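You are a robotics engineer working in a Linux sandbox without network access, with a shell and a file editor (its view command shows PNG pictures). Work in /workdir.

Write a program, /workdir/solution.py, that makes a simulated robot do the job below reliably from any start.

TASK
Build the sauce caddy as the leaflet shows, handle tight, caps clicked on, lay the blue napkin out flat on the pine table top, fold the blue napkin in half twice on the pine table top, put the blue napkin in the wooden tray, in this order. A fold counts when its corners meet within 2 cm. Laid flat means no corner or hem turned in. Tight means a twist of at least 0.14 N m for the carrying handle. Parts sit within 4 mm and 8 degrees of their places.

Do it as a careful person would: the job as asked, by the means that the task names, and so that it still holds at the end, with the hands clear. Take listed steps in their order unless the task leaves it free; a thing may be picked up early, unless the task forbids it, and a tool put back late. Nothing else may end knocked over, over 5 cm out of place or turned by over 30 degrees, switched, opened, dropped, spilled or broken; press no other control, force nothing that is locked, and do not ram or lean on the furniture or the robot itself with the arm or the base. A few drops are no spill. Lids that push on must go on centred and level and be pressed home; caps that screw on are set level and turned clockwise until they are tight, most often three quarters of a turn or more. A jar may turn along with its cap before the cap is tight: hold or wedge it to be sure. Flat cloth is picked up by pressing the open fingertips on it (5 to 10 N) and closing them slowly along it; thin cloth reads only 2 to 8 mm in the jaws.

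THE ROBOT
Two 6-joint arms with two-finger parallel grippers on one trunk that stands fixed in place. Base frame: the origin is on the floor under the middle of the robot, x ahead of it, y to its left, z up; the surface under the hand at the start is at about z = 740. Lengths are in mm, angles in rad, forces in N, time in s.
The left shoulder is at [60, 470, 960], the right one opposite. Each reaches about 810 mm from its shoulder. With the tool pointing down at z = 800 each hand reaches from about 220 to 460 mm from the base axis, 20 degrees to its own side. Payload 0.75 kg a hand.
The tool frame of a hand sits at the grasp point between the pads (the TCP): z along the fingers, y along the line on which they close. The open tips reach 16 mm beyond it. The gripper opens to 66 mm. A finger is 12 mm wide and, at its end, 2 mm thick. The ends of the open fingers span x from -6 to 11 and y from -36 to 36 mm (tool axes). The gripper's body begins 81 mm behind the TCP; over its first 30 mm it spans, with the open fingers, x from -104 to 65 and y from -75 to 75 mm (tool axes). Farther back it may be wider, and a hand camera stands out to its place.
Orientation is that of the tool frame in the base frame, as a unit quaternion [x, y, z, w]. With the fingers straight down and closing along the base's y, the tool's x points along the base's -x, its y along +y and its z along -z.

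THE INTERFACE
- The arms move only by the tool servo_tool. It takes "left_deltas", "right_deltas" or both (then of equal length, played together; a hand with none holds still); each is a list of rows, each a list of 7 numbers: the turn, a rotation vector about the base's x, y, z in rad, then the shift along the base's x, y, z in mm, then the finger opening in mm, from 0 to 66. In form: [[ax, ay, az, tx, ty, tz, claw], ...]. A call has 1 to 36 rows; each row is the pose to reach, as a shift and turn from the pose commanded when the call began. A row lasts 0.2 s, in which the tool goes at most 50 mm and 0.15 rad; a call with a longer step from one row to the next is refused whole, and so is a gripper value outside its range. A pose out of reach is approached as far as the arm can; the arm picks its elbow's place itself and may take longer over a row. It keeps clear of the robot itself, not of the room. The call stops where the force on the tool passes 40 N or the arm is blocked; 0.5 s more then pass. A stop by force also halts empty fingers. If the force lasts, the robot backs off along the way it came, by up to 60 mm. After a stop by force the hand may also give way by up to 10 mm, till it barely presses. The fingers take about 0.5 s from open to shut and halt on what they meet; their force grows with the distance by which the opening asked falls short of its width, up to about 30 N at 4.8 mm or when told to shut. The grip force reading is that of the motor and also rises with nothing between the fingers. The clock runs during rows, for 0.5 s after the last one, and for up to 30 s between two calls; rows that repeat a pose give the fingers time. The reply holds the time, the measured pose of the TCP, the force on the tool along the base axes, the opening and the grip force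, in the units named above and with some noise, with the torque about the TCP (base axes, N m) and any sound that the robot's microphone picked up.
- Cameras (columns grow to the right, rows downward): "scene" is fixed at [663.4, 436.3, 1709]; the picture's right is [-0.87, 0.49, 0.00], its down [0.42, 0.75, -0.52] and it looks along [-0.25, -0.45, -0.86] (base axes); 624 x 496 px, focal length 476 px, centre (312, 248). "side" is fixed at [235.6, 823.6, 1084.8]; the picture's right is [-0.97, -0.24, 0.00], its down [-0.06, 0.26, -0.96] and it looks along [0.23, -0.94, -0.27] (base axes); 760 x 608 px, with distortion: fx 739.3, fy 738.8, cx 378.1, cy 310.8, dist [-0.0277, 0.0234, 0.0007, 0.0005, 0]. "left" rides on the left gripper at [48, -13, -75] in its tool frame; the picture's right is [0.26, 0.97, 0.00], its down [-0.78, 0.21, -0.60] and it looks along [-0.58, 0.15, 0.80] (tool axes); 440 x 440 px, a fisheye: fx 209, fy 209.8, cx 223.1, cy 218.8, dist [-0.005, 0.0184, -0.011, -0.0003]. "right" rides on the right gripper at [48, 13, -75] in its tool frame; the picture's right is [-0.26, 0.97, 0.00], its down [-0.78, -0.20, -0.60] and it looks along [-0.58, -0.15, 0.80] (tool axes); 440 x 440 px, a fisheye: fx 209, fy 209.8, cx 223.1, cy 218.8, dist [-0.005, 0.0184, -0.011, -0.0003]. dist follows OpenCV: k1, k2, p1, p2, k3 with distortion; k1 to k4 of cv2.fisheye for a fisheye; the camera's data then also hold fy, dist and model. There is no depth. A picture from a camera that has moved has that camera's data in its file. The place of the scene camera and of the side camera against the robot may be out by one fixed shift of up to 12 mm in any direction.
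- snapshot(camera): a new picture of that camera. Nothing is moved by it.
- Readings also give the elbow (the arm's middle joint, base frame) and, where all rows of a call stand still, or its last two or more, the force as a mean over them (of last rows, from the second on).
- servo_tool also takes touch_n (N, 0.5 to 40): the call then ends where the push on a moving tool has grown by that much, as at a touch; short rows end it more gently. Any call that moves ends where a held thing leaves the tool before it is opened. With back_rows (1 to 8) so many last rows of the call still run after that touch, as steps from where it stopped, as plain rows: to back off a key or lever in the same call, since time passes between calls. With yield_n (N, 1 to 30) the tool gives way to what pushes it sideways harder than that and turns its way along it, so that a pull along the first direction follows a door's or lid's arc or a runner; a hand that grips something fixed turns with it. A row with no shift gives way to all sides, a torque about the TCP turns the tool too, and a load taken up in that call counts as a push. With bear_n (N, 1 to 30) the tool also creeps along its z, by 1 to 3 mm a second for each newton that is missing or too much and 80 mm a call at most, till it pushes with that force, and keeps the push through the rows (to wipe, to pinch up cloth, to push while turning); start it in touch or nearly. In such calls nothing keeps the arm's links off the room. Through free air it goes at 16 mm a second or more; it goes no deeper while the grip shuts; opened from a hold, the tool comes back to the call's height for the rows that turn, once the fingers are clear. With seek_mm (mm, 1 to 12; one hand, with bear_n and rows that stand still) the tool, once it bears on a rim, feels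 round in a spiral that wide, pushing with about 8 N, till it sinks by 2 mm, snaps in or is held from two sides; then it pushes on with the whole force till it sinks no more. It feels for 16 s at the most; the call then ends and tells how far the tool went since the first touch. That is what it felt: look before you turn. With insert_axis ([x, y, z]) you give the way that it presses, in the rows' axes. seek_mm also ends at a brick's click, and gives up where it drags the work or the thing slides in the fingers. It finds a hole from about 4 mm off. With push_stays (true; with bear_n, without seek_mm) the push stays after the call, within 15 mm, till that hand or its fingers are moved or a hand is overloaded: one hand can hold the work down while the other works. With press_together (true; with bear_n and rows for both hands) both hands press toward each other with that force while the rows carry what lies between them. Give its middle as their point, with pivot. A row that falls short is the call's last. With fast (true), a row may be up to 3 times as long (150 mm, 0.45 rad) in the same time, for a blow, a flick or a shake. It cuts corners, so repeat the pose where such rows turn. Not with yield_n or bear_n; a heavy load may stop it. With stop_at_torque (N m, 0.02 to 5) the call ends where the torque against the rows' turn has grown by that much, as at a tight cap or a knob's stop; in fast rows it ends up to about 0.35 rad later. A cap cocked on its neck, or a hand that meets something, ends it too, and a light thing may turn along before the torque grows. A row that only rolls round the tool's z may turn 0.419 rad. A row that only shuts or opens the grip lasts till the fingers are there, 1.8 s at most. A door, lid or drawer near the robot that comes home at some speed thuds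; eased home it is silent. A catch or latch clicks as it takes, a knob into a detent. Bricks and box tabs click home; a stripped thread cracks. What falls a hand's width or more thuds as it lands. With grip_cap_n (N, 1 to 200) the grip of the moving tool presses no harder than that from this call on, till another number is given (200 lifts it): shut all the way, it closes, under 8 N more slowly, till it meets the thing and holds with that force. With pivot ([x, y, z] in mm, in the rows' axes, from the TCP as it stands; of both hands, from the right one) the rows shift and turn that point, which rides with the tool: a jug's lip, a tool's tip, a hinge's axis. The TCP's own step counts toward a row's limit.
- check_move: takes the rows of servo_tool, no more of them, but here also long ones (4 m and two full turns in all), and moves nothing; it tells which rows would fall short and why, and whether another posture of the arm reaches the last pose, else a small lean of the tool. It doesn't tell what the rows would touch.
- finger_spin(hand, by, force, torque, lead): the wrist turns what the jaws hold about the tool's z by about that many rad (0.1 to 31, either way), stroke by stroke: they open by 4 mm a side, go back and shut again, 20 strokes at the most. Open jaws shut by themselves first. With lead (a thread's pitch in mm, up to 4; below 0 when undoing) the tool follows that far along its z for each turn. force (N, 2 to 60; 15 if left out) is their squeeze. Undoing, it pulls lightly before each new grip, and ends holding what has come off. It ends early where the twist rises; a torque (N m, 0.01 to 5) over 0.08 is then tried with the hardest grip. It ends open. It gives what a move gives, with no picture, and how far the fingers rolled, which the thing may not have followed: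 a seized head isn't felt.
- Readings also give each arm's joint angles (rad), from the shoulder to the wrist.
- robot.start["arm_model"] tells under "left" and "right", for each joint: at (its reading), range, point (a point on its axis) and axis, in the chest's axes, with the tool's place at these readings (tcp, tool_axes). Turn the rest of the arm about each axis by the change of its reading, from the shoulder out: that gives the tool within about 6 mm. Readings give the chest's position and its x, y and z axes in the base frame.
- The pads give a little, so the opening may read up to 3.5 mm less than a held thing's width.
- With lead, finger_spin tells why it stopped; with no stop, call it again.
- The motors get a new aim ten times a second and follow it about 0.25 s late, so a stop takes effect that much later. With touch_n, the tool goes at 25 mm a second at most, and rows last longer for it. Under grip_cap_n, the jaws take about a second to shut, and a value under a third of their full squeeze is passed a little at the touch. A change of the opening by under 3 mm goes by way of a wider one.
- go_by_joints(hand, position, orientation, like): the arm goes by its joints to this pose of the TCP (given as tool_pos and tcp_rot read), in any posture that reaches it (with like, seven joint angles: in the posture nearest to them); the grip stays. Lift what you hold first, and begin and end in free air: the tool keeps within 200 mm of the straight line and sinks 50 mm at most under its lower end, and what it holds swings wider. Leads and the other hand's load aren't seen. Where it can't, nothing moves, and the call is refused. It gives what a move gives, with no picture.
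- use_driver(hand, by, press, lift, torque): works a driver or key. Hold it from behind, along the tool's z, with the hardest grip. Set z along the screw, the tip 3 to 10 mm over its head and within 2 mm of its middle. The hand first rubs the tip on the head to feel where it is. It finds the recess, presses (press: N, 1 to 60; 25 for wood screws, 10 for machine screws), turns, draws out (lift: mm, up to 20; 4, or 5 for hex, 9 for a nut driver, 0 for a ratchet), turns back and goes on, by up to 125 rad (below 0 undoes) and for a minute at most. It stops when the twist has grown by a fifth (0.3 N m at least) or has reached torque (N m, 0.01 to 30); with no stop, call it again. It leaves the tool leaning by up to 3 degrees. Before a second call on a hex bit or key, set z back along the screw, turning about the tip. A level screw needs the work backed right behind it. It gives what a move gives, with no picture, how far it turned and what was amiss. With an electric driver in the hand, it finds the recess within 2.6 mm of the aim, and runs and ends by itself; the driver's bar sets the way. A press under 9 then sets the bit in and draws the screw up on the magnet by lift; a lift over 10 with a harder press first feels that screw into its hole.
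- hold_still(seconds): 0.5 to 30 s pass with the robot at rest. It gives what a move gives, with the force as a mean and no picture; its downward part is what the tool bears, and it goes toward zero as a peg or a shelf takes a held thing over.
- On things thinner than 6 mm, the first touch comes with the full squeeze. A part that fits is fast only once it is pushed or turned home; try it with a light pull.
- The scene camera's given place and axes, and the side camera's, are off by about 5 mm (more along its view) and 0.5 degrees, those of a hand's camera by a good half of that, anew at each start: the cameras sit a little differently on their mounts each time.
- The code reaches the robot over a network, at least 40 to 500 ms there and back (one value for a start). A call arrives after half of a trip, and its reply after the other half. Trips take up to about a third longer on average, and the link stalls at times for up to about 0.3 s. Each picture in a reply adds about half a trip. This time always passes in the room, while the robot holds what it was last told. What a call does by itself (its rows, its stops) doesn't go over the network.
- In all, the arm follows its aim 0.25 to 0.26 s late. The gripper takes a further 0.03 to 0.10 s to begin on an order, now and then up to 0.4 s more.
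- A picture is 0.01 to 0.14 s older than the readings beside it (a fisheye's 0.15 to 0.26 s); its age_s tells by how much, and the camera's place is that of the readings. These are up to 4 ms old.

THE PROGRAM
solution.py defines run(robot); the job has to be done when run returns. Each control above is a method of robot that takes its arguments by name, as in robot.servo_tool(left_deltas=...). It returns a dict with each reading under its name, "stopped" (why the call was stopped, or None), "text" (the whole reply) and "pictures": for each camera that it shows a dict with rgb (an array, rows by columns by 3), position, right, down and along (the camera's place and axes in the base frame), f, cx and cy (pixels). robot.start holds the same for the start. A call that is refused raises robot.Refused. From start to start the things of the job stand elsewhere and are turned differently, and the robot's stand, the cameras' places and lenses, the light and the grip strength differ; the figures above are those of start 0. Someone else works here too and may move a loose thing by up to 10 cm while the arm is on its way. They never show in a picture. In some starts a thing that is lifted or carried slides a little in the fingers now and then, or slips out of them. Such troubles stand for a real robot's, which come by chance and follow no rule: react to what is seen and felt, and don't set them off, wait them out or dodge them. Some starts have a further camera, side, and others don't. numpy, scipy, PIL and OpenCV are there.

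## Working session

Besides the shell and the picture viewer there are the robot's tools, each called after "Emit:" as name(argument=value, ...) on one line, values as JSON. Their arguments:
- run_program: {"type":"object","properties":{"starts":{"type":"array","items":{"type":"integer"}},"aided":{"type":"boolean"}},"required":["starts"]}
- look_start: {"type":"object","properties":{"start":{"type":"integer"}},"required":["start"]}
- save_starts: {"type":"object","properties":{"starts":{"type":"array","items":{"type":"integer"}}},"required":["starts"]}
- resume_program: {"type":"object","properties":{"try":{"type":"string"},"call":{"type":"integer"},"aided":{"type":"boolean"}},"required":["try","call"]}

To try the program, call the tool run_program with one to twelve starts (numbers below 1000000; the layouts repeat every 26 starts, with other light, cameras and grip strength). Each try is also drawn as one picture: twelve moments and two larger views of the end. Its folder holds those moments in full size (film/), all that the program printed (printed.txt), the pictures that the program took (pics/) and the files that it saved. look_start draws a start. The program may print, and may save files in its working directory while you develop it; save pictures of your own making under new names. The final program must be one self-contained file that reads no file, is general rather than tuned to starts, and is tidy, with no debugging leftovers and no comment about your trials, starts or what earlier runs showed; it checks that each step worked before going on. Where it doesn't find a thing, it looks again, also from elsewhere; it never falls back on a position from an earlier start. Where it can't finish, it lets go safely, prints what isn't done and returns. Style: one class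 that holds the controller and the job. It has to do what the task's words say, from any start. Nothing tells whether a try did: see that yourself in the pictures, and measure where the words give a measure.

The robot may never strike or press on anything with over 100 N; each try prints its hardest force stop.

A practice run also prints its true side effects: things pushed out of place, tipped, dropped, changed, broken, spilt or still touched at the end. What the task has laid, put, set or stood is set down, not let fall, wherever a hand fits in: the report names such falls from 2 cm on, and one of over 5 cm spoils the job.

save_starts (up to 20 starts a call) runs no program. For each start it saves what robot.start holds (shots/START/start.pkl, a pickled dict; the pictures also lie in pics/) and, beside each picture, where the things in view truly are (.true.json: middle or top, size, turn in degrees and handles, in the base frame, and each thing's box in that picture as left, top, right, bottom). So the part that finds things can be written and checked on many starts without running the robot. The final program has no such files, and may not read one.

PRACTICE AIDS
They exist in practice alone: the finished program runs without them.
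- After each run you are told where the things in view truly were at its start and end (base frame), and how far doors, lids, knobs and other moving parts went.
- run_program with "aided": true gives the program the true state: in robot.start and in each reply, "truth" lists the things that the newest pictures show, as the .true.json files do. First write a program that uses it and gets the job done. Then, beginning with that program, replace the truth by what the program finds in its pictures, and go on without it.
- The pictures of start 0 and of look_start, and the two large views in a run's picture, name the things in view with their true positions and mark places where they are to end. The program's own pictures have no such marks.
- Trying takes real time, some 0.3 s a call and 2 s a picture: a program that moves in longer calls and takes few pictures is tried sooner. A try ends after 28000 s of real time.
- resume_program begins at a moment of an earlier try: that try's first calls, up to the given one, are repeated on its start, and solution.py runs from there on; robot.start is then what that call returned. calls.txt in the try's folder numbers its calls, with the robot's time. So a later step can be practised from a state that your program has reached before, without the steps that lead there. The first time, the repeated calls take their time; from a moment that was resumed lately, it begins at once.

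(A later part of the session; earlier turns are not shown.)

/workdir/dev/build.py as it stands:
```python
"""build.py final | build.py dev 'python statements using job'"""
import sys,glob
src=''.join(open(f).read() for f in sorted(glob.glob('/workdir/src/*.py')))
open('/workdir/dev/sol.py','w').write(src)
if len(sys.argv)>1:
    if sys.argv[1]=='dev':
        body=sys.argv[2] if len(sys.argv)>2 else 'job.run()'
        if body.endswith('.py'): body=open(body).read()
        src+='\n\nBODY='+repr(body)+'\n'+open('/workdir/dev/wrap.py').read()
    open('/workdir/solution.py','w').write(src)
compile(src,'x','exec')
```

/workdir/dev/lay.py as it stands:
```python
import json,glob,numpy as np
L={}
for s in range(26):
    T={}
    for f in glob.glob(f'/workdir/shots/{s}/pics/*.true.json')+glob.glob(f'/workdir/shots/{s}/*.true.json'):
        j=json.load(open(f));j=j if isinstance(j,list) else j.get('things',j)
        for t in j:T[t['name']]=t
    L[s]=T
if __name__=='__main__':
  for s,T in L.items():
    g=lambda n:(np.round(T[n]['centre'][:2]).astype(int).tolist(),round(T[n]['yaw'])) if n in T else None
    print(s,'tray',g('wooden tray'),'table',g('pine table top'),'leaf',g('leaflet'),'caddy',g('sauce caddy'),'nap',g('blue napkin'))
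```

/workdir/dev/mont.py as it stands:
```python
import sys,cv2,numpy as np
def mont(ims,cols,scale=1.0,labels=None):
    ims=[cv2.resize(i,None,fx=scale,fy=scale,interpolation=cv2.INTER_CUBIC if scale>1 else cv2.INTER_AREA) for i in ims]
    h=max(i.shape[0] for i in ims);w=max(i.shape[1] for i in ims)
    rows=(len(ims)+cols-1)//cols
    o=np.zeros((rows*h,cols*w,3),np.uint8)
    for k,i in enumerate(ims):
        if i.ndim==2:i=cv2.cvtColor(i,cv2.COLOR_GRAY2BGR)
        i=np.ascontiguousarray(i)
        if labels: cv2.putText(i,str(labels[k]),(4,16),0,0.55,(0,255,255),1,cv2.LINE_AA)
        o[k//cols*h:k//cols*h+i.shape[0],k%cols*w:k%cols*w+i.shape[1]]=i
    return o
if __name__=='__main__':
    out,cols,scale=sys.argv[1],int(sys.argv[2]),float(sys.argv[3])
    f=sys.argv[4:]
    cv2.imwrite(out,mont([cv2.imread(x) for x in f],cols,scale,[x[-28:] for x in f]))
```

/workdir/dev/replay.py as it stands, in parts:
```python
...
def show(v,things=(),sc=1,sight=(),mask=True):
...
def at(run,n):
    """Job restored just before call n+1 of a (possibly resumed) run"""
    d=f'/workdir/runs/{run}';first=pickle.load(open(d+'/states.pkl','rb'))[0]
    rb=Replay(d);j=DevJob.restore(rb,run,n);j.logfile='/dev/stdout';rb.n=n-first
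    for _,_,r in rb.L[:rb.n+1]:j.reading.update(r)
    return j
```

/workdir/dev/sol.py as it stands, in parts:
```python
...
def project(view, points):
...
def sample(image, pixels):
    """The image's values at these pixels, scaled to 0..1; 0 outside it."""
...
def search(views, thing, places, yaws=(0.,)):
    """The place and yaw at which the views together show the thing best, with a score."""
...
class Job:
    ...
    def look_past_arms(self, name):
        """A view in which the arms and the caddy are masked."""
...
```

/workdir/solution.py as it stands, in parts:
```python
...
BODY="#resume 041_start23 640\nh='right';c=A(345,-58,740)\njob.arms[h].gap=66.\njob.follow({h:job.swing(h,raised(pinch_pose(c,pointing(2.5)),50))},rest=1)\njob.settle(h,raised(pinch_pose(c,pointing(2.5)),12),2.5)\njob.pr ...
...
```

```bash
cd /workdir; for r in 024 027 029 030; do echo "== $r"; python3 - <<E
import re,glob
f=glob.glob('/workdir/runs/${r}_start23/*.py')
print(f)
for x in f:
    s=open(x).read();m=re.search(r"^BODY=(.*)$",s,re.M)
    if m:print(eval(m[1]))
E
done; ls runs/030_start23 | head -30
```

```text
== 024
['/workdir/runs/024_start23/solution.py']
#resume 022_start23 349
job.move('right',raised(job.tool('right'),100));job.arms['right'].gap=OPEN;job.park('right')
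h='left'
for w,dd,f,fin in ((24,22,6,0),(36,28,12,0),(36,28,3,0),(60,25,6,0),(50,35,6,1),(66,45,8,1)):
    o=top('kite',('scene','left'))
    k=max(corners_of(o),key=lambda k:k.pos[1]);p=k.pos;d=k.inward
    R=pointing(bearing(d),0);job.say('TRY',w,dd,f)
    pinch(h,p+d*dd,R,w=w,force=f)
    job.move(h,raised(job.tool(h),25),speed=.3,rest=2);job.look(h);job.say('LIFT',job.gap(h),job.truth('blue napkin')['own_corners'][3])
    if fin and job.gap(h)>.4:break
    job.move(h,raised(job.tool(h),-18),speed=.3);job.grip(h,OPEN);job.move(h,raised(job.tool(h),120))
job.move(h,raised(job.tool(h),150),(np.array([400,-150,1190]),pointing(-1.2,1.0)),speed=.8,rest=6);held(h)
nap('hang',('side',))
job.call('servo_tool',fast=True,left_deltas=[[0,0,0,0,y,0,0] for y in (100,100,0,0,100,100,0,0,0,0,0,0,0,0,0,0)]);held(h)
C=nap('shaken',('side',))
z=job.tool(h)[0][2]-(C[:,2].min()-TABLE)
job.move(h,(np.array([400,-170,z+10]),pointing(-1.2,1.0)),(np.array([400,-20,z-45]),pointing(-1.2,.8)),(np.array([400,230,800]),pointing(-1.4,.5)),(np.array([400,270,765]),pointing(-1.5,.3)),speed=.6,rest=3)
job.travel('right',(np.array([380,-120,1000]),pointing(1.3,.3)))
o=top('kite2',('scene','right'));job.look('side')

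== 027
['/workdir/runs/027_start23/solution.py']
#resume 024_start23 429
job.release(['left'])
c=np.array([395.,0,TABLE])
o=job.view_napkin(c+(0,120,0));K=corners_of(o)
k=min(K,key=lambda k:k.pos[1]);a=max(K,key=lambda k:k.pos[1]);ax=unit(a.pos-k.pos)
sgn=min((1,-1),key=lambda s:unit(o[(k.index+s*70)%len(o)]-k.pos)@ax)
P=o[(k.index+sgn*75)%len(o)];e=unit(P-k.pos);n=np.cross(UP,e)*sgn
assert job.pinch({'right':Record(pos=P+n*16,along=e,width=50,strict=1),'left':Record(pos=a.pos+a.inward*28,along=a.inward,width=50,strict=1)})
job.spread(c,225)
job.release(HANDS)
o=job.view_napkin(c)

== 029
['/workdir/runs/029_start23/solution.py']
#resume 027_start23 467
c=np.array([395.,0,TABLE])
o=job.view_napkin(c);K=corners_of(o)
a=max(K,key=lambda k:k.pos[1]);d=unit(np.array([-1,.3,0]))
assert job.pinch({'right':Record(pos=np.array([383,-28,742.]),along=d,width=56,strict=1),'left':Record(pos=a.pos+a.inward*24+(8,0,0),along=a.inward,width=44,strict=1)})
job.spread(c,258)
job.release(HANDS)
o=job.view_napkin(c);job.look('side')

== 030
['/workdir/runs/030_start23/solution.py']
#resume 029_start23 500
c=np.array([405.,0,TABLE])
o=job.view_napkin(c);K=corners_of(o)
a,b=[min(K,key=lambda k:norm(k.pos-p)) for p in ((423,181,742),(491,-103,742))]
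assert job.pinch({h:Record(pos=k.pos+k.inward*26,along=k.inward,width=46,strict=3) for h,k in zip(HANDS,(a,b))})
job.look('left');job.look('right')
job.spread(c,275,-1)
job.release(HANDS)
o=job.view_napkin(c);job.look('side')

calls.txt
film
film.png
log.txt
pics
printed.txt
rec.pkl
solution.py
states.pkl
top_0504.png
top_0535.png
```

```bash
cd /workdir; sed -i "s/T\[n\]\['centre'\]\[:2\]/(T[n].get('centre') or T[n].get('middle') or np.mean(T[n].get('own_corners',[[0,0]]),0))[:2]/; s/T\[n\]\['yaw'\]/T[n].get('yaw',0)/" dev/lay.py; python3 dev/lay.py; sed -n 56,92p src/20*; sed -n 241,304p src/20*; python3 - <<E
import cv2,numpy as np,glob
fs=[f for r in ('027','029','030') for f in sorted(glob.glob(f'/workdir/runs/{r}_start23/top*.png'))]
print(fs)
L=[cv2.imread(f) for f in [fs[0],fs[1],fs[3],fs[5]]]
cv2.imwrite('/workdir/v/a.png',np.hstack(L))
E
```

```text
0 tray ([413, -430], -114) table ([0, 0], 90) leaf None caddy ([406, 265], -23) nap ([478, -108], 0)
1 tray ([406, -464], -87) table ([0, 0], 90) leaf None caddy ([386, 11], -73) nap ([463, -177], 0)
2 tray ([471, -493], 88) table ([0, 0], 90) leaf ([746, -103], -88) caddy ([417, 157], -75) nap ([418, -34], 0)
3 tray ([409, -366], -95) table ([0, 0], 90) leaf None caddy ([422, 313], 151) nap ([456, -154], 0)
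4 tray None table ([0, 0], 90) leaf None caddy ([366, 435], -13) nap ([427, -75], 0)
5 tray None table ([0, 0], 90) leaf ([736, 10], -88) caddy ([414, 178], 87) nap ([454, -26], 0)
6 tray None table ([0, 0], 90) leaf None caddy ([332, 147], 0) nap ([461, 52], 0)
7 tray ([466, -341], -83) table ([0, 0], 90) leaf None caddy ([416, 333], 137) nap ([470, -106], 0)
8 tray ([377, -354], -91) table ([0, 0], 90) leaf None caddy ([387, 189], 14) nap ([447, -52], 0)
9 tray None table ([0, 0], 90) leaf None caddy ([368, 109], 120) nap ([476, -123], 0)
10 tray None table ([0, 0], 90) leaf ([705, 43], -94) caddy ([329, 269], 88) nap ([373, -81], 0)
11 tray ([378, -429], -90) table ([0, 0], 90) leaf None caddy ([378, 71], 1) nap ([507, -166], 0)
12 tray ([399, -343], -6) table ([0, 0], 90) leaf ([770, -80], -91) caddy ([385, 264], 43) nap ([478, -90], 0)
13 tray None table ([0, 0], 90) leaf None caddy ([387, 182], -30) nap ([449, -38], 0)
14 tray None table ([0, 0], 90) leaf None caddy ([391, 381], 90) nap ([485, -38], 0)
15 tray ([405, -315], 49) table None leaf ([765, 161], -92) caddy ([383, 394], 91) nap ([477, 109], 0)
16 tray None table ([0, 0], 90) leaf None caddy ([363, 178], -6) nap ([473, -130], 0)
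17 tray ([548, -403], 157) table ([0, 0], 90) leaf None caddy ([441, 328], -90) nap ([466, -13], 0)
18 tray None table ([0, 0], 90) leaf ([716, -53], -88) caddy ([338, 195], -87) nap ([428, -140], 0)
19 tray ([409, -306], -89) table ([0, 0], 90) leaf ([790, 184], -91) caddy ([386, 328], -64) nap ([482, 42], 0)
20 tray ([420, -124], -78) table ([0, 0], 90) leaf ([732, 272], -90) caddy ([339, 420], -105) nap ([383, 47], 0)
21 tray None table ([0, 0], 90) leaf None caddy ([356, 178], 96) nap ([478, -1], 0)
22 tray None table ([0, 0], 90) leaf None caddy ([391, 423], 109) nap ([480, 43], 0)
23 tray None table ([0, 0], 90) leaf None caddy ([380, 206], 80) nap ([449, 5], 0)
24 tray None table ([0, 0], 90) leaf None caddy ([392, 395], -31) nap ([417, -35], 0)
25 tray ([463, -465], -117) table ([0, 0], 90) leaf None caddy ([371, 106], 35) nap ([459, -74], 0)
def smoothed(rgb):
    return cv2.GaussianBlur(rgb.astype(np.float32), (0, 0), .7) + 4


def pine_colour(rgb):
    """The table's colour, which serves as a camera's white balance."""
    image = smoothed(rgb)
    warm, cool = np.log(image[..., 0] / image[..., 1]), np.log(image[..., 2] / image[..., 1])
    wood = (warm > .05) & (warm < .55) & (cool < -.3) & (cool > -.85) & (image[..., 1] > 70)
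    return np.median(image[wood], 0) if wood.sum() > 500 else np.array([190., 148., 92.])


def colour_maps(rgb, pine):
    """How much each pixel looks like each material, 0..255."""
    red, green, blue = cv2.split(np.log(smoothed(rgb) / pine.astype(np.float32)))
    a, b = red - green, blue - green
    maps = dict(
        red=ramp(a, .42, .6),
        green=ramp(a, -.3, -.5) * ramp(b, .35, .15),
        yellow=ramp(b, -.3, -.55) * ramp(a, -.2, -.1) * ramp(a, .35, .25),
        blue=ramp(b - a, .8, 1.05) * ramp(b, .4, .55) * ramp(a, -.3, -.45),
        brown=(ramp(a + .35 * b, .04, .09) * ramp(a, -.1, -.04) * ramp(a, .6, .48)
               * ramp(green, -.15, -.35)),
        white=ramp(b, .09, .2) * ramp(b - a, 1, .8) * ramp(green, -1, -.75) * ramp(a, .05, -.03),
        dark=ramp(red, -.85, -1.15) * ramp(a, .04, -.02) * ramp(a, -.5, -.4) * ramp(b - a, 1, .85),
        pine=ramp(abs(a), .14, .08) * ramp(abs(b + .03), .28, .18) * ramp(green, -.9, -.7))
    # Toward its outline a glossy part mirrors the table, and only a tint of its own colour is left.
    maps.update({'red tint': ramp(a, .2, .48) * ramp(b, -.5, -.35),
                 'green tint': ramp(a + b, -.18, -.5) * ramp(a, -.07, -.2),
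                 'yellow tint': ramp(b, -.2, -.5) * ramp(a, -.2, -.1) * ramp(a, .35, .25)})
    maps['bare'] = ramp(b - a, .65, .2)
    maps['cloth'] = cv2.dilate(maps['blue'], np.ones((5, 5))) * (1 - maps['bare'])
    for colour in SAUCES:
        maps[colour + ' tint'] = np.maximum(maps[colour], maps[colour + ' tint'])
    return {name: (value * 255).astype(np.uint8) for name, value in maps.items()}


def outlines(thing, eye):
    """The thing's edges as (points, tangents, normals, material within), in its own frame."""
    if thing.kind in PROFILE:
        edge = np.array(round_outline(PROFILE[thing.kind], eye))
        if thing.fitted:
            edge = edge[:, edge[0, :, 2] + thing.pos[2] > TABLE + BOX['caddy'][2] + 2]
        if thing.kind == 'handle':
            knob = edge[0, :, 2] > 113
            return [(*edge[:, knob], 'brown'), (*edge[:, ~knob], None)]
        return [(*edge, None if thing.kind == 'salt' else thing.colour + ' tint')]
    if thing.kind == 'hem':
        edge = box_outline((40, thing.half, 0), eye)
        edge[0, :, 0] -= 40
        return [(*edge[:, edge[2, :, 0] > -.5], thing.colour)]
    edge = box_outline(BOX[thing.kind], eye)
    if thing.kind == 'table':
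        edge = edge[:, edge[2, :, 0] < .5]
    found = [(*edge, thing.colour)]
    if thing.kind == 'caddy':
        spokes = ring(1, 0, 32)
        found += [(spokes * WELL_RADIUS + (x * WELL_OFFSET, y * WELL_OFFSET, BOX['caddy'][2]),
                   np.cross(UP, spokes), spokes, 'well') for x, y in WELL_OF.values()]
    return found


def trace(view, thing, edge, reach):
    """Finds an expected edge within reach pixels; returns its sighting."""
    local, tangents, normals, material = edge
    points = local @ thing.rot.T + thing.pos
    pixels = project(view, points)
    across = unit((project(view, points + tangents @ thing.rot.T * .2) - pixels)[:, ::-1] * (1, -1))
    outward = project(view, points + normals @ thing.rot.T * .2) - pixels
    across *= np.sign((outward * across).sum(1))[:, None]
    offsets = np.arange(-reach - 2.5, reach + 2.6, .5)
    lines = pixels[:, None] + across[:, None] * offsets[:, None]
    colours, free = sample(view.smooth, lines), sample(view.free, lines)
    light = colours.mean(2)
    slope = norm(colours[:, 6:-4] - colours[:, 4:-6])
    score = slope / (light[:, 5:-5] + .08)
    if material == 'finger':
        score *= (light[:, 10:] > 1.3 * light[:, :-10]) * sample(view.maps['dark'], lines)[:, :-10]
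        free[:] = 1
    elif material == 'well':
        wood = sample(view.maps['brown'], lines)
        score *= (light[:, 7:-3] > light[:, 3:-7]) * wood[:, 10:] * wood[:, :-10]
    elif material:
        like = sample(view.maps[material], lines)
        score = np.sqrt(score) * .4 * np.clip(like[:, :-10] - like[:, 10:], 0, 1)
    offsets = offsets[5:-5]
    peak = np.zeros_like(slope, bool)
    peak[:, 2:-2] = (slope[:, 2:-2] >= slope[:, 1:-3]) & (slope[:, 2:-2] >= slope[:, 3:-1])
    score = score * peak * np.exp(-.5 * (offsets / reach) ** 2)
    row, best = np.arange(len(local)), score.argmax(1).clip(2, len(offsets) - 3)
    linear = colours ** GAMMA
    before, middle, after = [norm(linear[row, best + k + 2] - linear[row, best + k]) for k in (2, 4, 6)]
    shift = offsets[best] + np.clip(
        .5 * (before - after) / np.minimum(before - 2 * middle + after, -1e-6), -.9, .9)
    good = ((score[row, best] > .04) & (free[row, best + 1] > .99) & (free[row, best + 9] > .99)
            & (free[:, free.shape[1] // 2] > .99) & ((points - view.pos) @ view.rot[:, 2] > 10))
    return Record(view=view, thing=thing, points=local[good], across=across[good],
                  pixels=(pixels + across * shift[:, None])[good],
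                  expected=int((free[:, free.shape[1] // 2] > .99).sum()))


['/workdir/runs/027_start23/top_0435.png', '/workdir/runs/027_start23/top_0467.png', '/workdir/runs/029_start23/top_0471.png', '/workdir/runs/029_start23/top_0500.png', '/workdir/runs/030_start23/top_0504.png', '/workdir/runs/030_start23/top_0535.png']
```

View /workdir/v/a.png

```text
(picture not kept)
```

```bash
cd /workdir/dev; python3 build.py; cat > q.py <<'E'
from replay import *
j=at('030_start23',532)
vs=[j.look_past_arms(n) for n in ('scene','left','right')]
ims=[]
for v in vs:
    p=project(v,np.array([[327,120,742.]]))
    print(v.name,p,sample(v.real,p),sample(v.maps['cloth'],p),sample(v.maps['bare'],p))
    im=show(v);cv2.circle(im,tuple(p[0].astype(int).tolist()),12,(0,0,255),1);ims.append(cv2.resize(im,(int(440*im.shape[1]/im.shape[0]),440)))
cv2.imwrite('/workdir/v/a.png',np.hstack(ims))
E
python3 q.py
```

```text
scene [[346.72 262.51]] [0.] [0.] [0.47]
left [[167.37  70.88]] [1.] [1.] [0.]
right [[284.41 154.36]] [0.] [1.] [0.]
```

View /workdir/v/a.png

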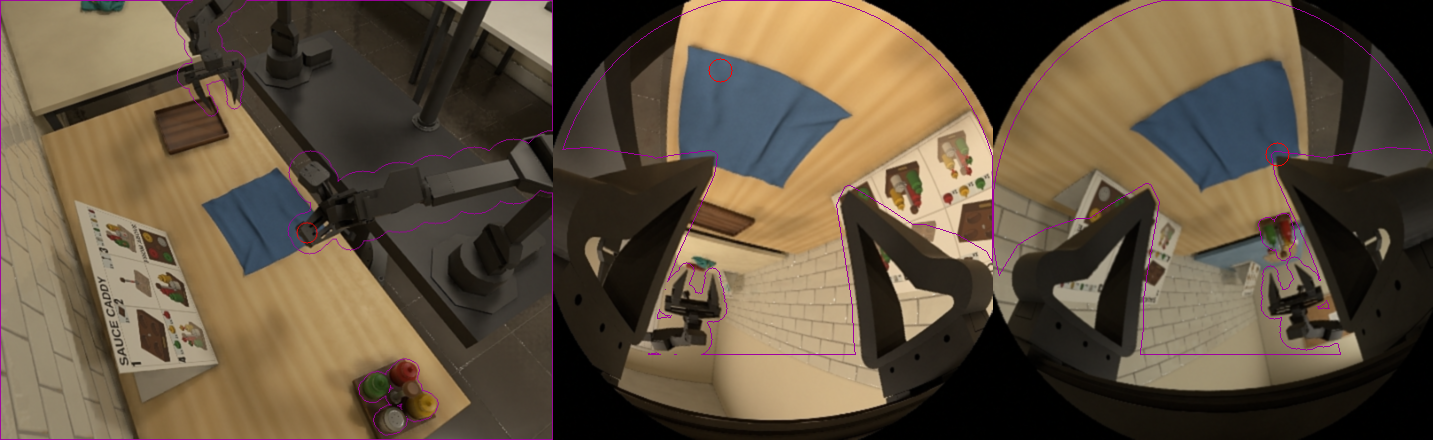

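```bash
cd /workdir; python3 - <<E
import re,glob
s=open('/workdir/runs/019_start23/solution.py').read();m=re.search(r"^BODY=(.*)$",s,re.M);print(eval(m[1]))
E
W=220 dev/lg 19 23 | head -30; cat runs/019_start23/printed.txt | cut -c1-300 | head; W=240 dev/cl 30 23; python3 - <<E
import sys;sys.path.insert(0,'/workdir/dev')
from lay import L
print(L[0]['pine table top']);print(L[20]['pine table top'])
E
```

```text
#resume 018_start23 281
h='left';c=job.things['caddy'];H=job.things['handle']
g=lambda:grasp_on('handle',(H.pos,np.eye(3)),-.5,0)
job.arms[h].gap=55
job.travel(h,raised(g(),50));job.recheck([job.look(h)],c);job.settle(h,g());job.grip(h,0.)
job.say(job.reading['left_ft_force'])
job.arms[h].load,job.arms[h].hold=c,compose(invert(job.tool(h)),(c.pos,c.rot))
job.move(h,raised(job.tool(h),22),speed=.3,rest=3);job.look('scene');job.say(job.reading['left_ft_force'],job.tr('caddy'),c.pos)
R=job.tool(h)[1];P=np.array([400,600,TABLE])
job.move(h,job.holding_at(h,P+UP*15,R),speed=.5,rest=2);job.look('scene');job.say(job.reading['left_ft_force'],job.tr('caddy'),c.pos)
job.settle(h,job.holding_at(h,P+UP*8,R),3.);job.lower(h,P);job.let_go(h,20);job.recheck([job.look(h)],c)
job.park(h)
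C=nap('heap')
for h in HANDS:
    job.arms[h].gap=OPEN;job.travel(h,(np.array([400,110*SIDE[h],920]),pointing(-.8*SIDE[h],.25)));job.look(h)

283 t626 measure caddy [380.2 206.6 740.] d [-0. -0. -0.] share 0.70 [T [379, 208] z[740, 780] tilt 0 yaw 81]
287 t632 settle 4 [-0.2 -1.1 0.8] [-0.2 0.1 -0.2]
288 t634 [-3.6, 2.3, 0.3]
290 t636 [1.3, -1, -14.5] [T [374, 212] z[748, 792] tilt 1 yaw 81] [373.79 212.2 749.93]
292 t643 [-3.7, -1.5, -12.3] [T [395, 580] z[757, 808] tilt 4 yaw 80] [395.33 578.48 761.88]
293 t644 settle 1 [0.6 1.6 1.3] [-0.4 -0.3 0.4]
293 t644 > lower (left,[400, 600, 740])
294 t646 = lower 0.67
297 t650 measure caddy [399.5 600.2 740.7] d [0.2 0.1 0.] share 0.73 [T [398, 600] z[740, 780] tilt 0 yaw 81]
299 t654 NAP heap [[428, 31, 743], [430, -77, 743], [414, -26, 785], [458, 117, 741]] 0.2 815.0
303 t664 END real 37 cpu 2
504 t1093 NAP view [[266,-126,742],[491,-103,741],[423,181,741],[286,143,742]] 0.74 770.0
504 t1093 area 249 [(491,-102,89,4),(422,178,81,3),(345,158,101,1),(323,152,84,1),(229,113,105,1),(238,-140,103,4)]
504 t1093 > pinch ({left:rec,right:rec})
517 t1130 = pinch True
519 t1130 > spread ([405,0,740],275,-1)
522 t1136 HANG up [[379,-131,847],[427,-131,1067],[416,146,1084],[377,147,835]] tips [411 121 1076] [412 -119 1080] span 239.9 g 2.0 1.7
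524 t1140 HANG taut [[385,-126,850],[426,-124,1070],[412,164,1077],[374,150,825]] tips [407 139 1068] [407 -115 1082] span 254.5 g 2.0 1.7
526 t1145 HANG taut [[380,-127,851],[423,-125,1072],[412,164,1077],[375,148,825]] tips [407 139 1068] [404 -117 1083] span 256.5 g 2.0 1.7
529 t1154 HANG laid [[285,-136,757],[540,-129,741],[534,154,754],[262,151,743]] tips [521 130 741] [520 -126 742] span 256.1 g 2.0 1.6
535 t1167 NAP view [[284,-135,758],[561,-130,747],[553,154,749],[264,152,744]] 0.93 758.0
535 t1167 area 279 [(558,-131,78,2),(548,146,89,0),(336,148,93,0),(321,148,77,1),(267,146,83,1),(282,-129,114,2)]
536 t1167 END real 204 cpu 2
{'name': 'pine table top', 'top': [590.0, -100.0, 740.0], 'size': [1380.0, 680.0], 'yaw': 90.0}
{'name': 'pine table top', 'top': [540.0, 100.0, 740.0], 'size': [1380.0, 680.0], 'yaw': 90.0}
```

```bash
cd /workdir; python3 - <<E
import sys;sys.path.insert(0,'/workdir/dev')
from lay import L
import numpy as np
for s,T in L.items():
    P={n:t['centre'][:2] for n,t in T.items() if 'centre' in t and any(k in n for k in('bottle','cap','salt','handle'))}
    tb=T.get('pine table top',{}).get('top')
    print(s,tb and [int(x) for x in tb[:2]],'cad',[int(x) for x in T['sauce caddy']['centre'][:2]],len(P),sorted([[int(x) for x in p] for p in P.values()],key=lambda p:-p[1]))
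E
```

```text
0 [590, -100] cad [406, 265] 8 [[616, 304], [533, 290], [547, 212], [523, 109], [612, -5], [348, -31], [587, -167], [754, -396]]
1 [590, -200] cad [386, 11] 8 [[445, 231], [595, 194], [577, 118], [623, -55], [558, -99], [301, -149], [342, -283], [706, -372]]
2 [540, -100] cad [417, 157] 8 [[491, 374], [408, 345], [266, 206], [579, 181], [280, 23], [475, 19], [571, 2], [531, -321]]
3 [590, -100] cad [422, 313] 8 [[569, 372], [380, 93], [494, 92], [415, 39], [557, -1], [623, -78], [529, -193], [708, -366]]
4 [540, -50] cad [366, 435] 8 [[730, 300], [592, 240], [340, 234], [285, 157], [389, 86], [309, 68], [546, -118], [681, -361]]
5 [540, -50] cad [414, 178] 8 [[420, 355], [492, 336], [620, 332], [553, 259], [284, 174], [563, 141], [511, -81], [559, -157]]
6 [590, 0] cad [332, 147] 8 [[356, 431], [746, 416], [372, 290], [508, 284], [642, 122], [588, -18], [676, -158], [458, -160]]
7 [590, -100] cad [416, 333] 8 [[488, 160], [416, 43], [323, 43], [594, 40], [357, -39], [578, -65], [649, -326], [682, -517]]
8 [590, 0] cad [387, 189] 8 [[544, 456], [427, 426], [565, 385], [473, 333], [521, 262], [573, -16], [523, -261], [587, -340]]
9 [590, -100] cad [368, 109] 8 [[578, 387], [670, 313], [383, 301], [510, 249], [531, 135], [550, 12], [495, -235], [596, -281]]
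10 [540, -50] cad [329, 269] 8 [[482, 410], [658, 307], [447, 205], [378, 121], [534, 43], [535, -76], [414, -179], [520, -180]]
11 [590, -100] cad [378, 71] 8 [[494, 365], [573, 339], [424, 310], [545, 250], [521, 52], [589, 31], [645, -218], [605, -282]]
12 [590, -100] cad [385, 264] 8 [[577, 383], [553, 280], [612, 162], [518, 54], [568, -37], [363, -67], [568, -151], [680, -348]]
13 [590, -50] cad [387, 182] 8 [[657, 457], [562, 369], [528, 171], [619, 74], [533, 41], [573, -59], [418, -170], [592, -425]]
14 [590, 0] cad [391, 381] 8 [[653, 418], [574, 395], [592, 273], [528, 206], [310, 147], [529, 97], [577, -10], [319, -113]]
15 None cad [383, 394] 8 [[416, 509], [571, 471], [565, 277], [317, 252], [456, 217], [588, 122], [515, 31], [367, -52]]
16 [590, -100] cad [363, 178] 8 [[523, 303], [610, 235], [580, 150], [587, 63], [390, 41], [410, -54], [588, -113], [685, -239]]
17 [590, -50] cad [441, 328] 8 [[591, 390], [462, 111], [560, 100], [617, 69], [397, 54], [538, 40], [572, -95], [475, -187]]
18 [540, -150] cad [338, 195] 8 [[548, 317], [497, 211], [502, 35], [340, 18], [313, -102], [555, -134], [541, -206], [477, -239]]
19 [590, 0] cad [386, 328] 8 [[565, 459], [647, 389], [597, 318], [586, 157], [406, 58], [336, -7], [469, -132], [388, -152]]
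20 [540, 100] cad [339, 420] 8 [[320, 561], [486, 490], [548, 367], [332, 267], [583, 263], [501, 174], [686, 12], [678, -213]]
21 [590, -50] cad [356, 178] 8 [[425, 345], [627, 327], [483, 232], [591, 224], [550, 70], [386, -1], [478, -255], [616, -339]]
22 [590, 0] cad [391, 423] 8 [[537, 415], [533, 287], [415, 252], [492, 155], [573, 153], [296, 5], [404, -93], [610, -117]]
23 [590, 0] cad [380, 206] 8 [[603, 471], [573, 374], [603, 260], [514, 250], [522, 185], [639, 47], [558, -63], [583, -181]]
24 [590, 0] cad [392, 395] 8 [[602, 381], [540, 263], [656, 239], [626, 147], [469, 132], [398, 120], [415, -129], [637, -158]]
25 [590, -100] cad [371, 106] 8 [[411, 355], [575, 273], [365, 259], [521, 66], [390, -37], [622, -46], [603, -161], [512, -233]]
```

```bash
cd /workdir; cat > dev/body <<'E'
#!/usr/bin/env python3
import re,sys
for r in sys.argv[2:]:
    s=open('/workdir/runs/%03d_start%s/solution.py'%(int(r),sys.argv[1])).read();m=re.search(r"^BODY=(.*)$",s,re.M);print(eval(m[1]))
E
chmod +x dev/body; dev/body 23 37 40 41 43 44; for r in 37 40 41 46; do W=170 dev/cl $r 23 | grep -E "HANG|NAP" | sed -E 's/ span [^g]*/ /'; done
```

```text
#resume 030_start23 536
Q=VQ((405.,0))
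foldh(Q,(-1,0,0),dict(left=95,right=-95))
Q=VQ((355.,0))

#resume 037_start23 576
O={h:A(-1,0,0) for h in HANDS}
iron(dict(left=A(345,125,740),right=A(348,-117,740)),O)
iron(dict(left=A(315,130,740),right=A(320,-120,740)),O)
Q=VQ((355.,0))

#resume 040_start23 600
Q=A([417,-139,742],[410,154,742],[276,147,742],[269,-137,742])
foldh(Q,(0,-1,0),dict(left=12),lip=36,lean=0,lift=12,dip=.03,over=-8)
O=dict(right=A(0,-1,0))
job.lead({'left':[(A(340,150,900),job.tool('left')[1])]})
iron(dict(right=A(305,-62,740)),O)
Q=VQ((345.,-60))

#resume 041_start23 640
Q=A([427,-125,742],[412,17,742],[266,5,742],[275,-136,742])
totray(Q,A(0,-1,0),lip=46,off=-22)
job.hang('end');job.look('right')

#resume 043_start23 665
u=unit(A(-.12,-.99,0))
iron(dict(right=A(412,-470,740)),dict(right=u))
iron(dict(right=A(408,-495,740)),dict(right=u))

540 t1170 NAP view [[284,-135,758],[561,-130,747],[553,154,749],[264,152,744]] 0.93 758.0
549 t1184 HANG pressed [[284,-135,758],[564,-127,748],[554,152,749],[264,152,744]] tips [541 102 743] [546 -82 745] g 37.3 37.2
553 t1188 HANG shut [[286,-134,758],[553,-105,763],[558,141,747],[265,152,744]] tips [528 102 743] [533 -83 745] g 1.7 1.9
558 t1195 HANG peak [[286,-135,758],[370,-115,863],[340,151,835],[265,152,744]] tips [365 101 838] [371 -85 841] g 1.7 1.9
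563 t1200 HANG near [[286,-135,758],[305,-118,799],[264,137,758],[264,152,744]] tips [298 98 772] [308 -89 776] g 1.7 1.9
566 t1206 HANG down [[281,-140,741],[295,-116,775],[257,136,741],[263,152,744]] tips [292 99 752] [301 -89 755] g 1.7 1.9
568 t1210 HANG open [[281,-139,742],[329,-117,768],[290,146,750],[265,150,745]] tips [310 106 749] [320 -100 751] g 30.5 30.3
572 t1214 HANG off [[282,-138,748],[336,-119,763],[272,145,742],[264,152,741]] tips [289 107 839] [304 -97 845] g 30.6 30.3
576 t1217 NAP view [[282,-138,748],[336,-119,763],[272,145,742],[264,152,741]] 0.44 767.0
581 t1227 HANG pin [[285,-138,749],[337,-117,763],[272,145,742],[264,152,741]] tips [346 123 742] [350 -115 744] g 0.3 0.1
583 t1232 HANG ironed [[294,-140,741],[270,-126,750],[254,138,741],[276,152,743]] tips [320 121 744] [326 -115 746] g 65.9 66.1
585 t1234 HANG off [[291,-139,741],[268,-125,750],[251,137,741],[272,151,743]] tips [312 125 797] [318 -118 802] g 65.9 66.1
591 t1243 HANG pin [[291,-138,741],[268,-124,750],[251,137,741],[273,151,743]] tips [314 131 742] [321 -121 743] g 0.1 0.0
593 t1248 HANG ironed [[296,-139,741],[271,-126,749],[259,139,741],[281,152,743]] tips [288 132 745] [292 -121 745] g 65.9 65.7
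595 t1251 HANG off [[295,-140,741],[270,-126,749],[257,138,741],[279,151,743]] tips [283 132 802] [287 -122 801] g 65.7 65.6
599 t1254 NAP view [[295,-140,741],[270,-126,749],[257,138,741],[279,151,743]] 0.5 767.0
608 t1269 HANG pressed [[295,-140,741],[270,-126,749],[258,139,741],[279,151,743]] tips [328 138 741] [356 -224 985] g 45.8 65.3
610 t1273 HANG shut [[295,-136,741],[270,-123,749],[268,146,753],[296,144,751]] tips [330 121 741] [355 -224 985] g 4.4 65.3
614 t1280 HANG peak [[295,-136,741],[270,-123,749],[270,-19,844],[297,-15,838]] tips [334 -35 827] [355 -225 986] g 4.4 65.3
618 t1283 HANG near [[295,-137,741],[270,-124,749],[267,-71,789],[295,-63,776]] tips [328 -86 766] [355 -225 986] g 4.4 65.3
621 t1287 HANG down [[303,-139,741],[279,-129,749],[277,-96,783],[299,-73,762]] tips [329 -91 748] [355 -224 986] g 4.5 65.3
623 t1290 HANG open [[300,-140,741],[276,-129,747],[272,-126,765],[290,-120,757]] tips [332 -105 762] [355 -224 986] g 30.1 65.3
626 t1293 HANG off [[300,-140,741],[276,-129,747],[272,-126,765],[290,-120,756]] tips [331 -104 814] [355 -225 986] g 30.1 65.3
631 t1305 HANG pin [[300,-139,741],[276,-128,748],[273,-126,764],[290,-118,757]] tips [341 146 917] [305 -61 743] g 30.1 0.2
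633 t1310 HANG ironed [[301,-134,741],[276,-123,748],[270,-125,754],[290,-116,750]] tips [341 146 917] [304 -90 745] g 30.1 65.6
635 t1313 HANG off [[302,-137,741],[277,-127,748],[271,-128,754],[291,-119,750]] tips [341 146 917] [304 -96 798] g 30.1 65.5
639 t1318 NAP view [[302,-137,741],[277,-127,748],[271,-128,754],[291,-119,750]] 0.27 771.0
644 t1327 HANG pin [[303,-135,741],[278,-126,748],[273,-127,756],[292,-117,750]] tips [347 170 983] [347 -55 743] g 66.1 65.5
647 t1339 HANG turned [[362,39,741],[388,36,748],[392,39,756],[377,24,751]] tips [346 170 983] [336 -47 744] g 66.1 65.6
652 t1348 NAP view [[362,37,741],[388,35,748],[394,38,754],[379,23,750]] 0.27 769.0
661 t1362 HANG pressed [[362,37,741],[388,35,748],[394,38,754],[379,23,750]] tips [345 169 979] [364 -115 742] g 66.1 53.5
663 t1366 HANG shut [[369,37,741],[395,34,748],[401,37,753],[387,19,750]] tips [345 169 980] [359 -94 743] g 66.1 7.3
667 t1375 HANG rim [[514,-288,741],[536,-301,748],[545,-309,751],[523,-321,748]] tips [344 169 980] [457 -399 790] g 66.1 2.9
669 t1379 HANG mid [[514,-373,765],[535,-386,764],[545,-393,762],[523,-402,755]] tips [344 169 980] [452 -475 786] g 66.1 2.9
671 t1381 HANG down [[514,-395,746],[534,-409,753],[543,-422,759],[521,-433,756]] tips [344 169 980] [445 -511 754] g 66.1 2.9
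673 t1384 HANG open [[514,-395,746],[534,-409,753],[543,-420,759],[522,-432,755]] tips [344 169 980] [442 -526 752] g 66.1 29.9
675 t1387 HANG end [[514,-395,746],[534,-409,753],[543,-420,759],[522,-431,755]] tips [344 170 980] [442 -526 853] g 66.1 29.9
```

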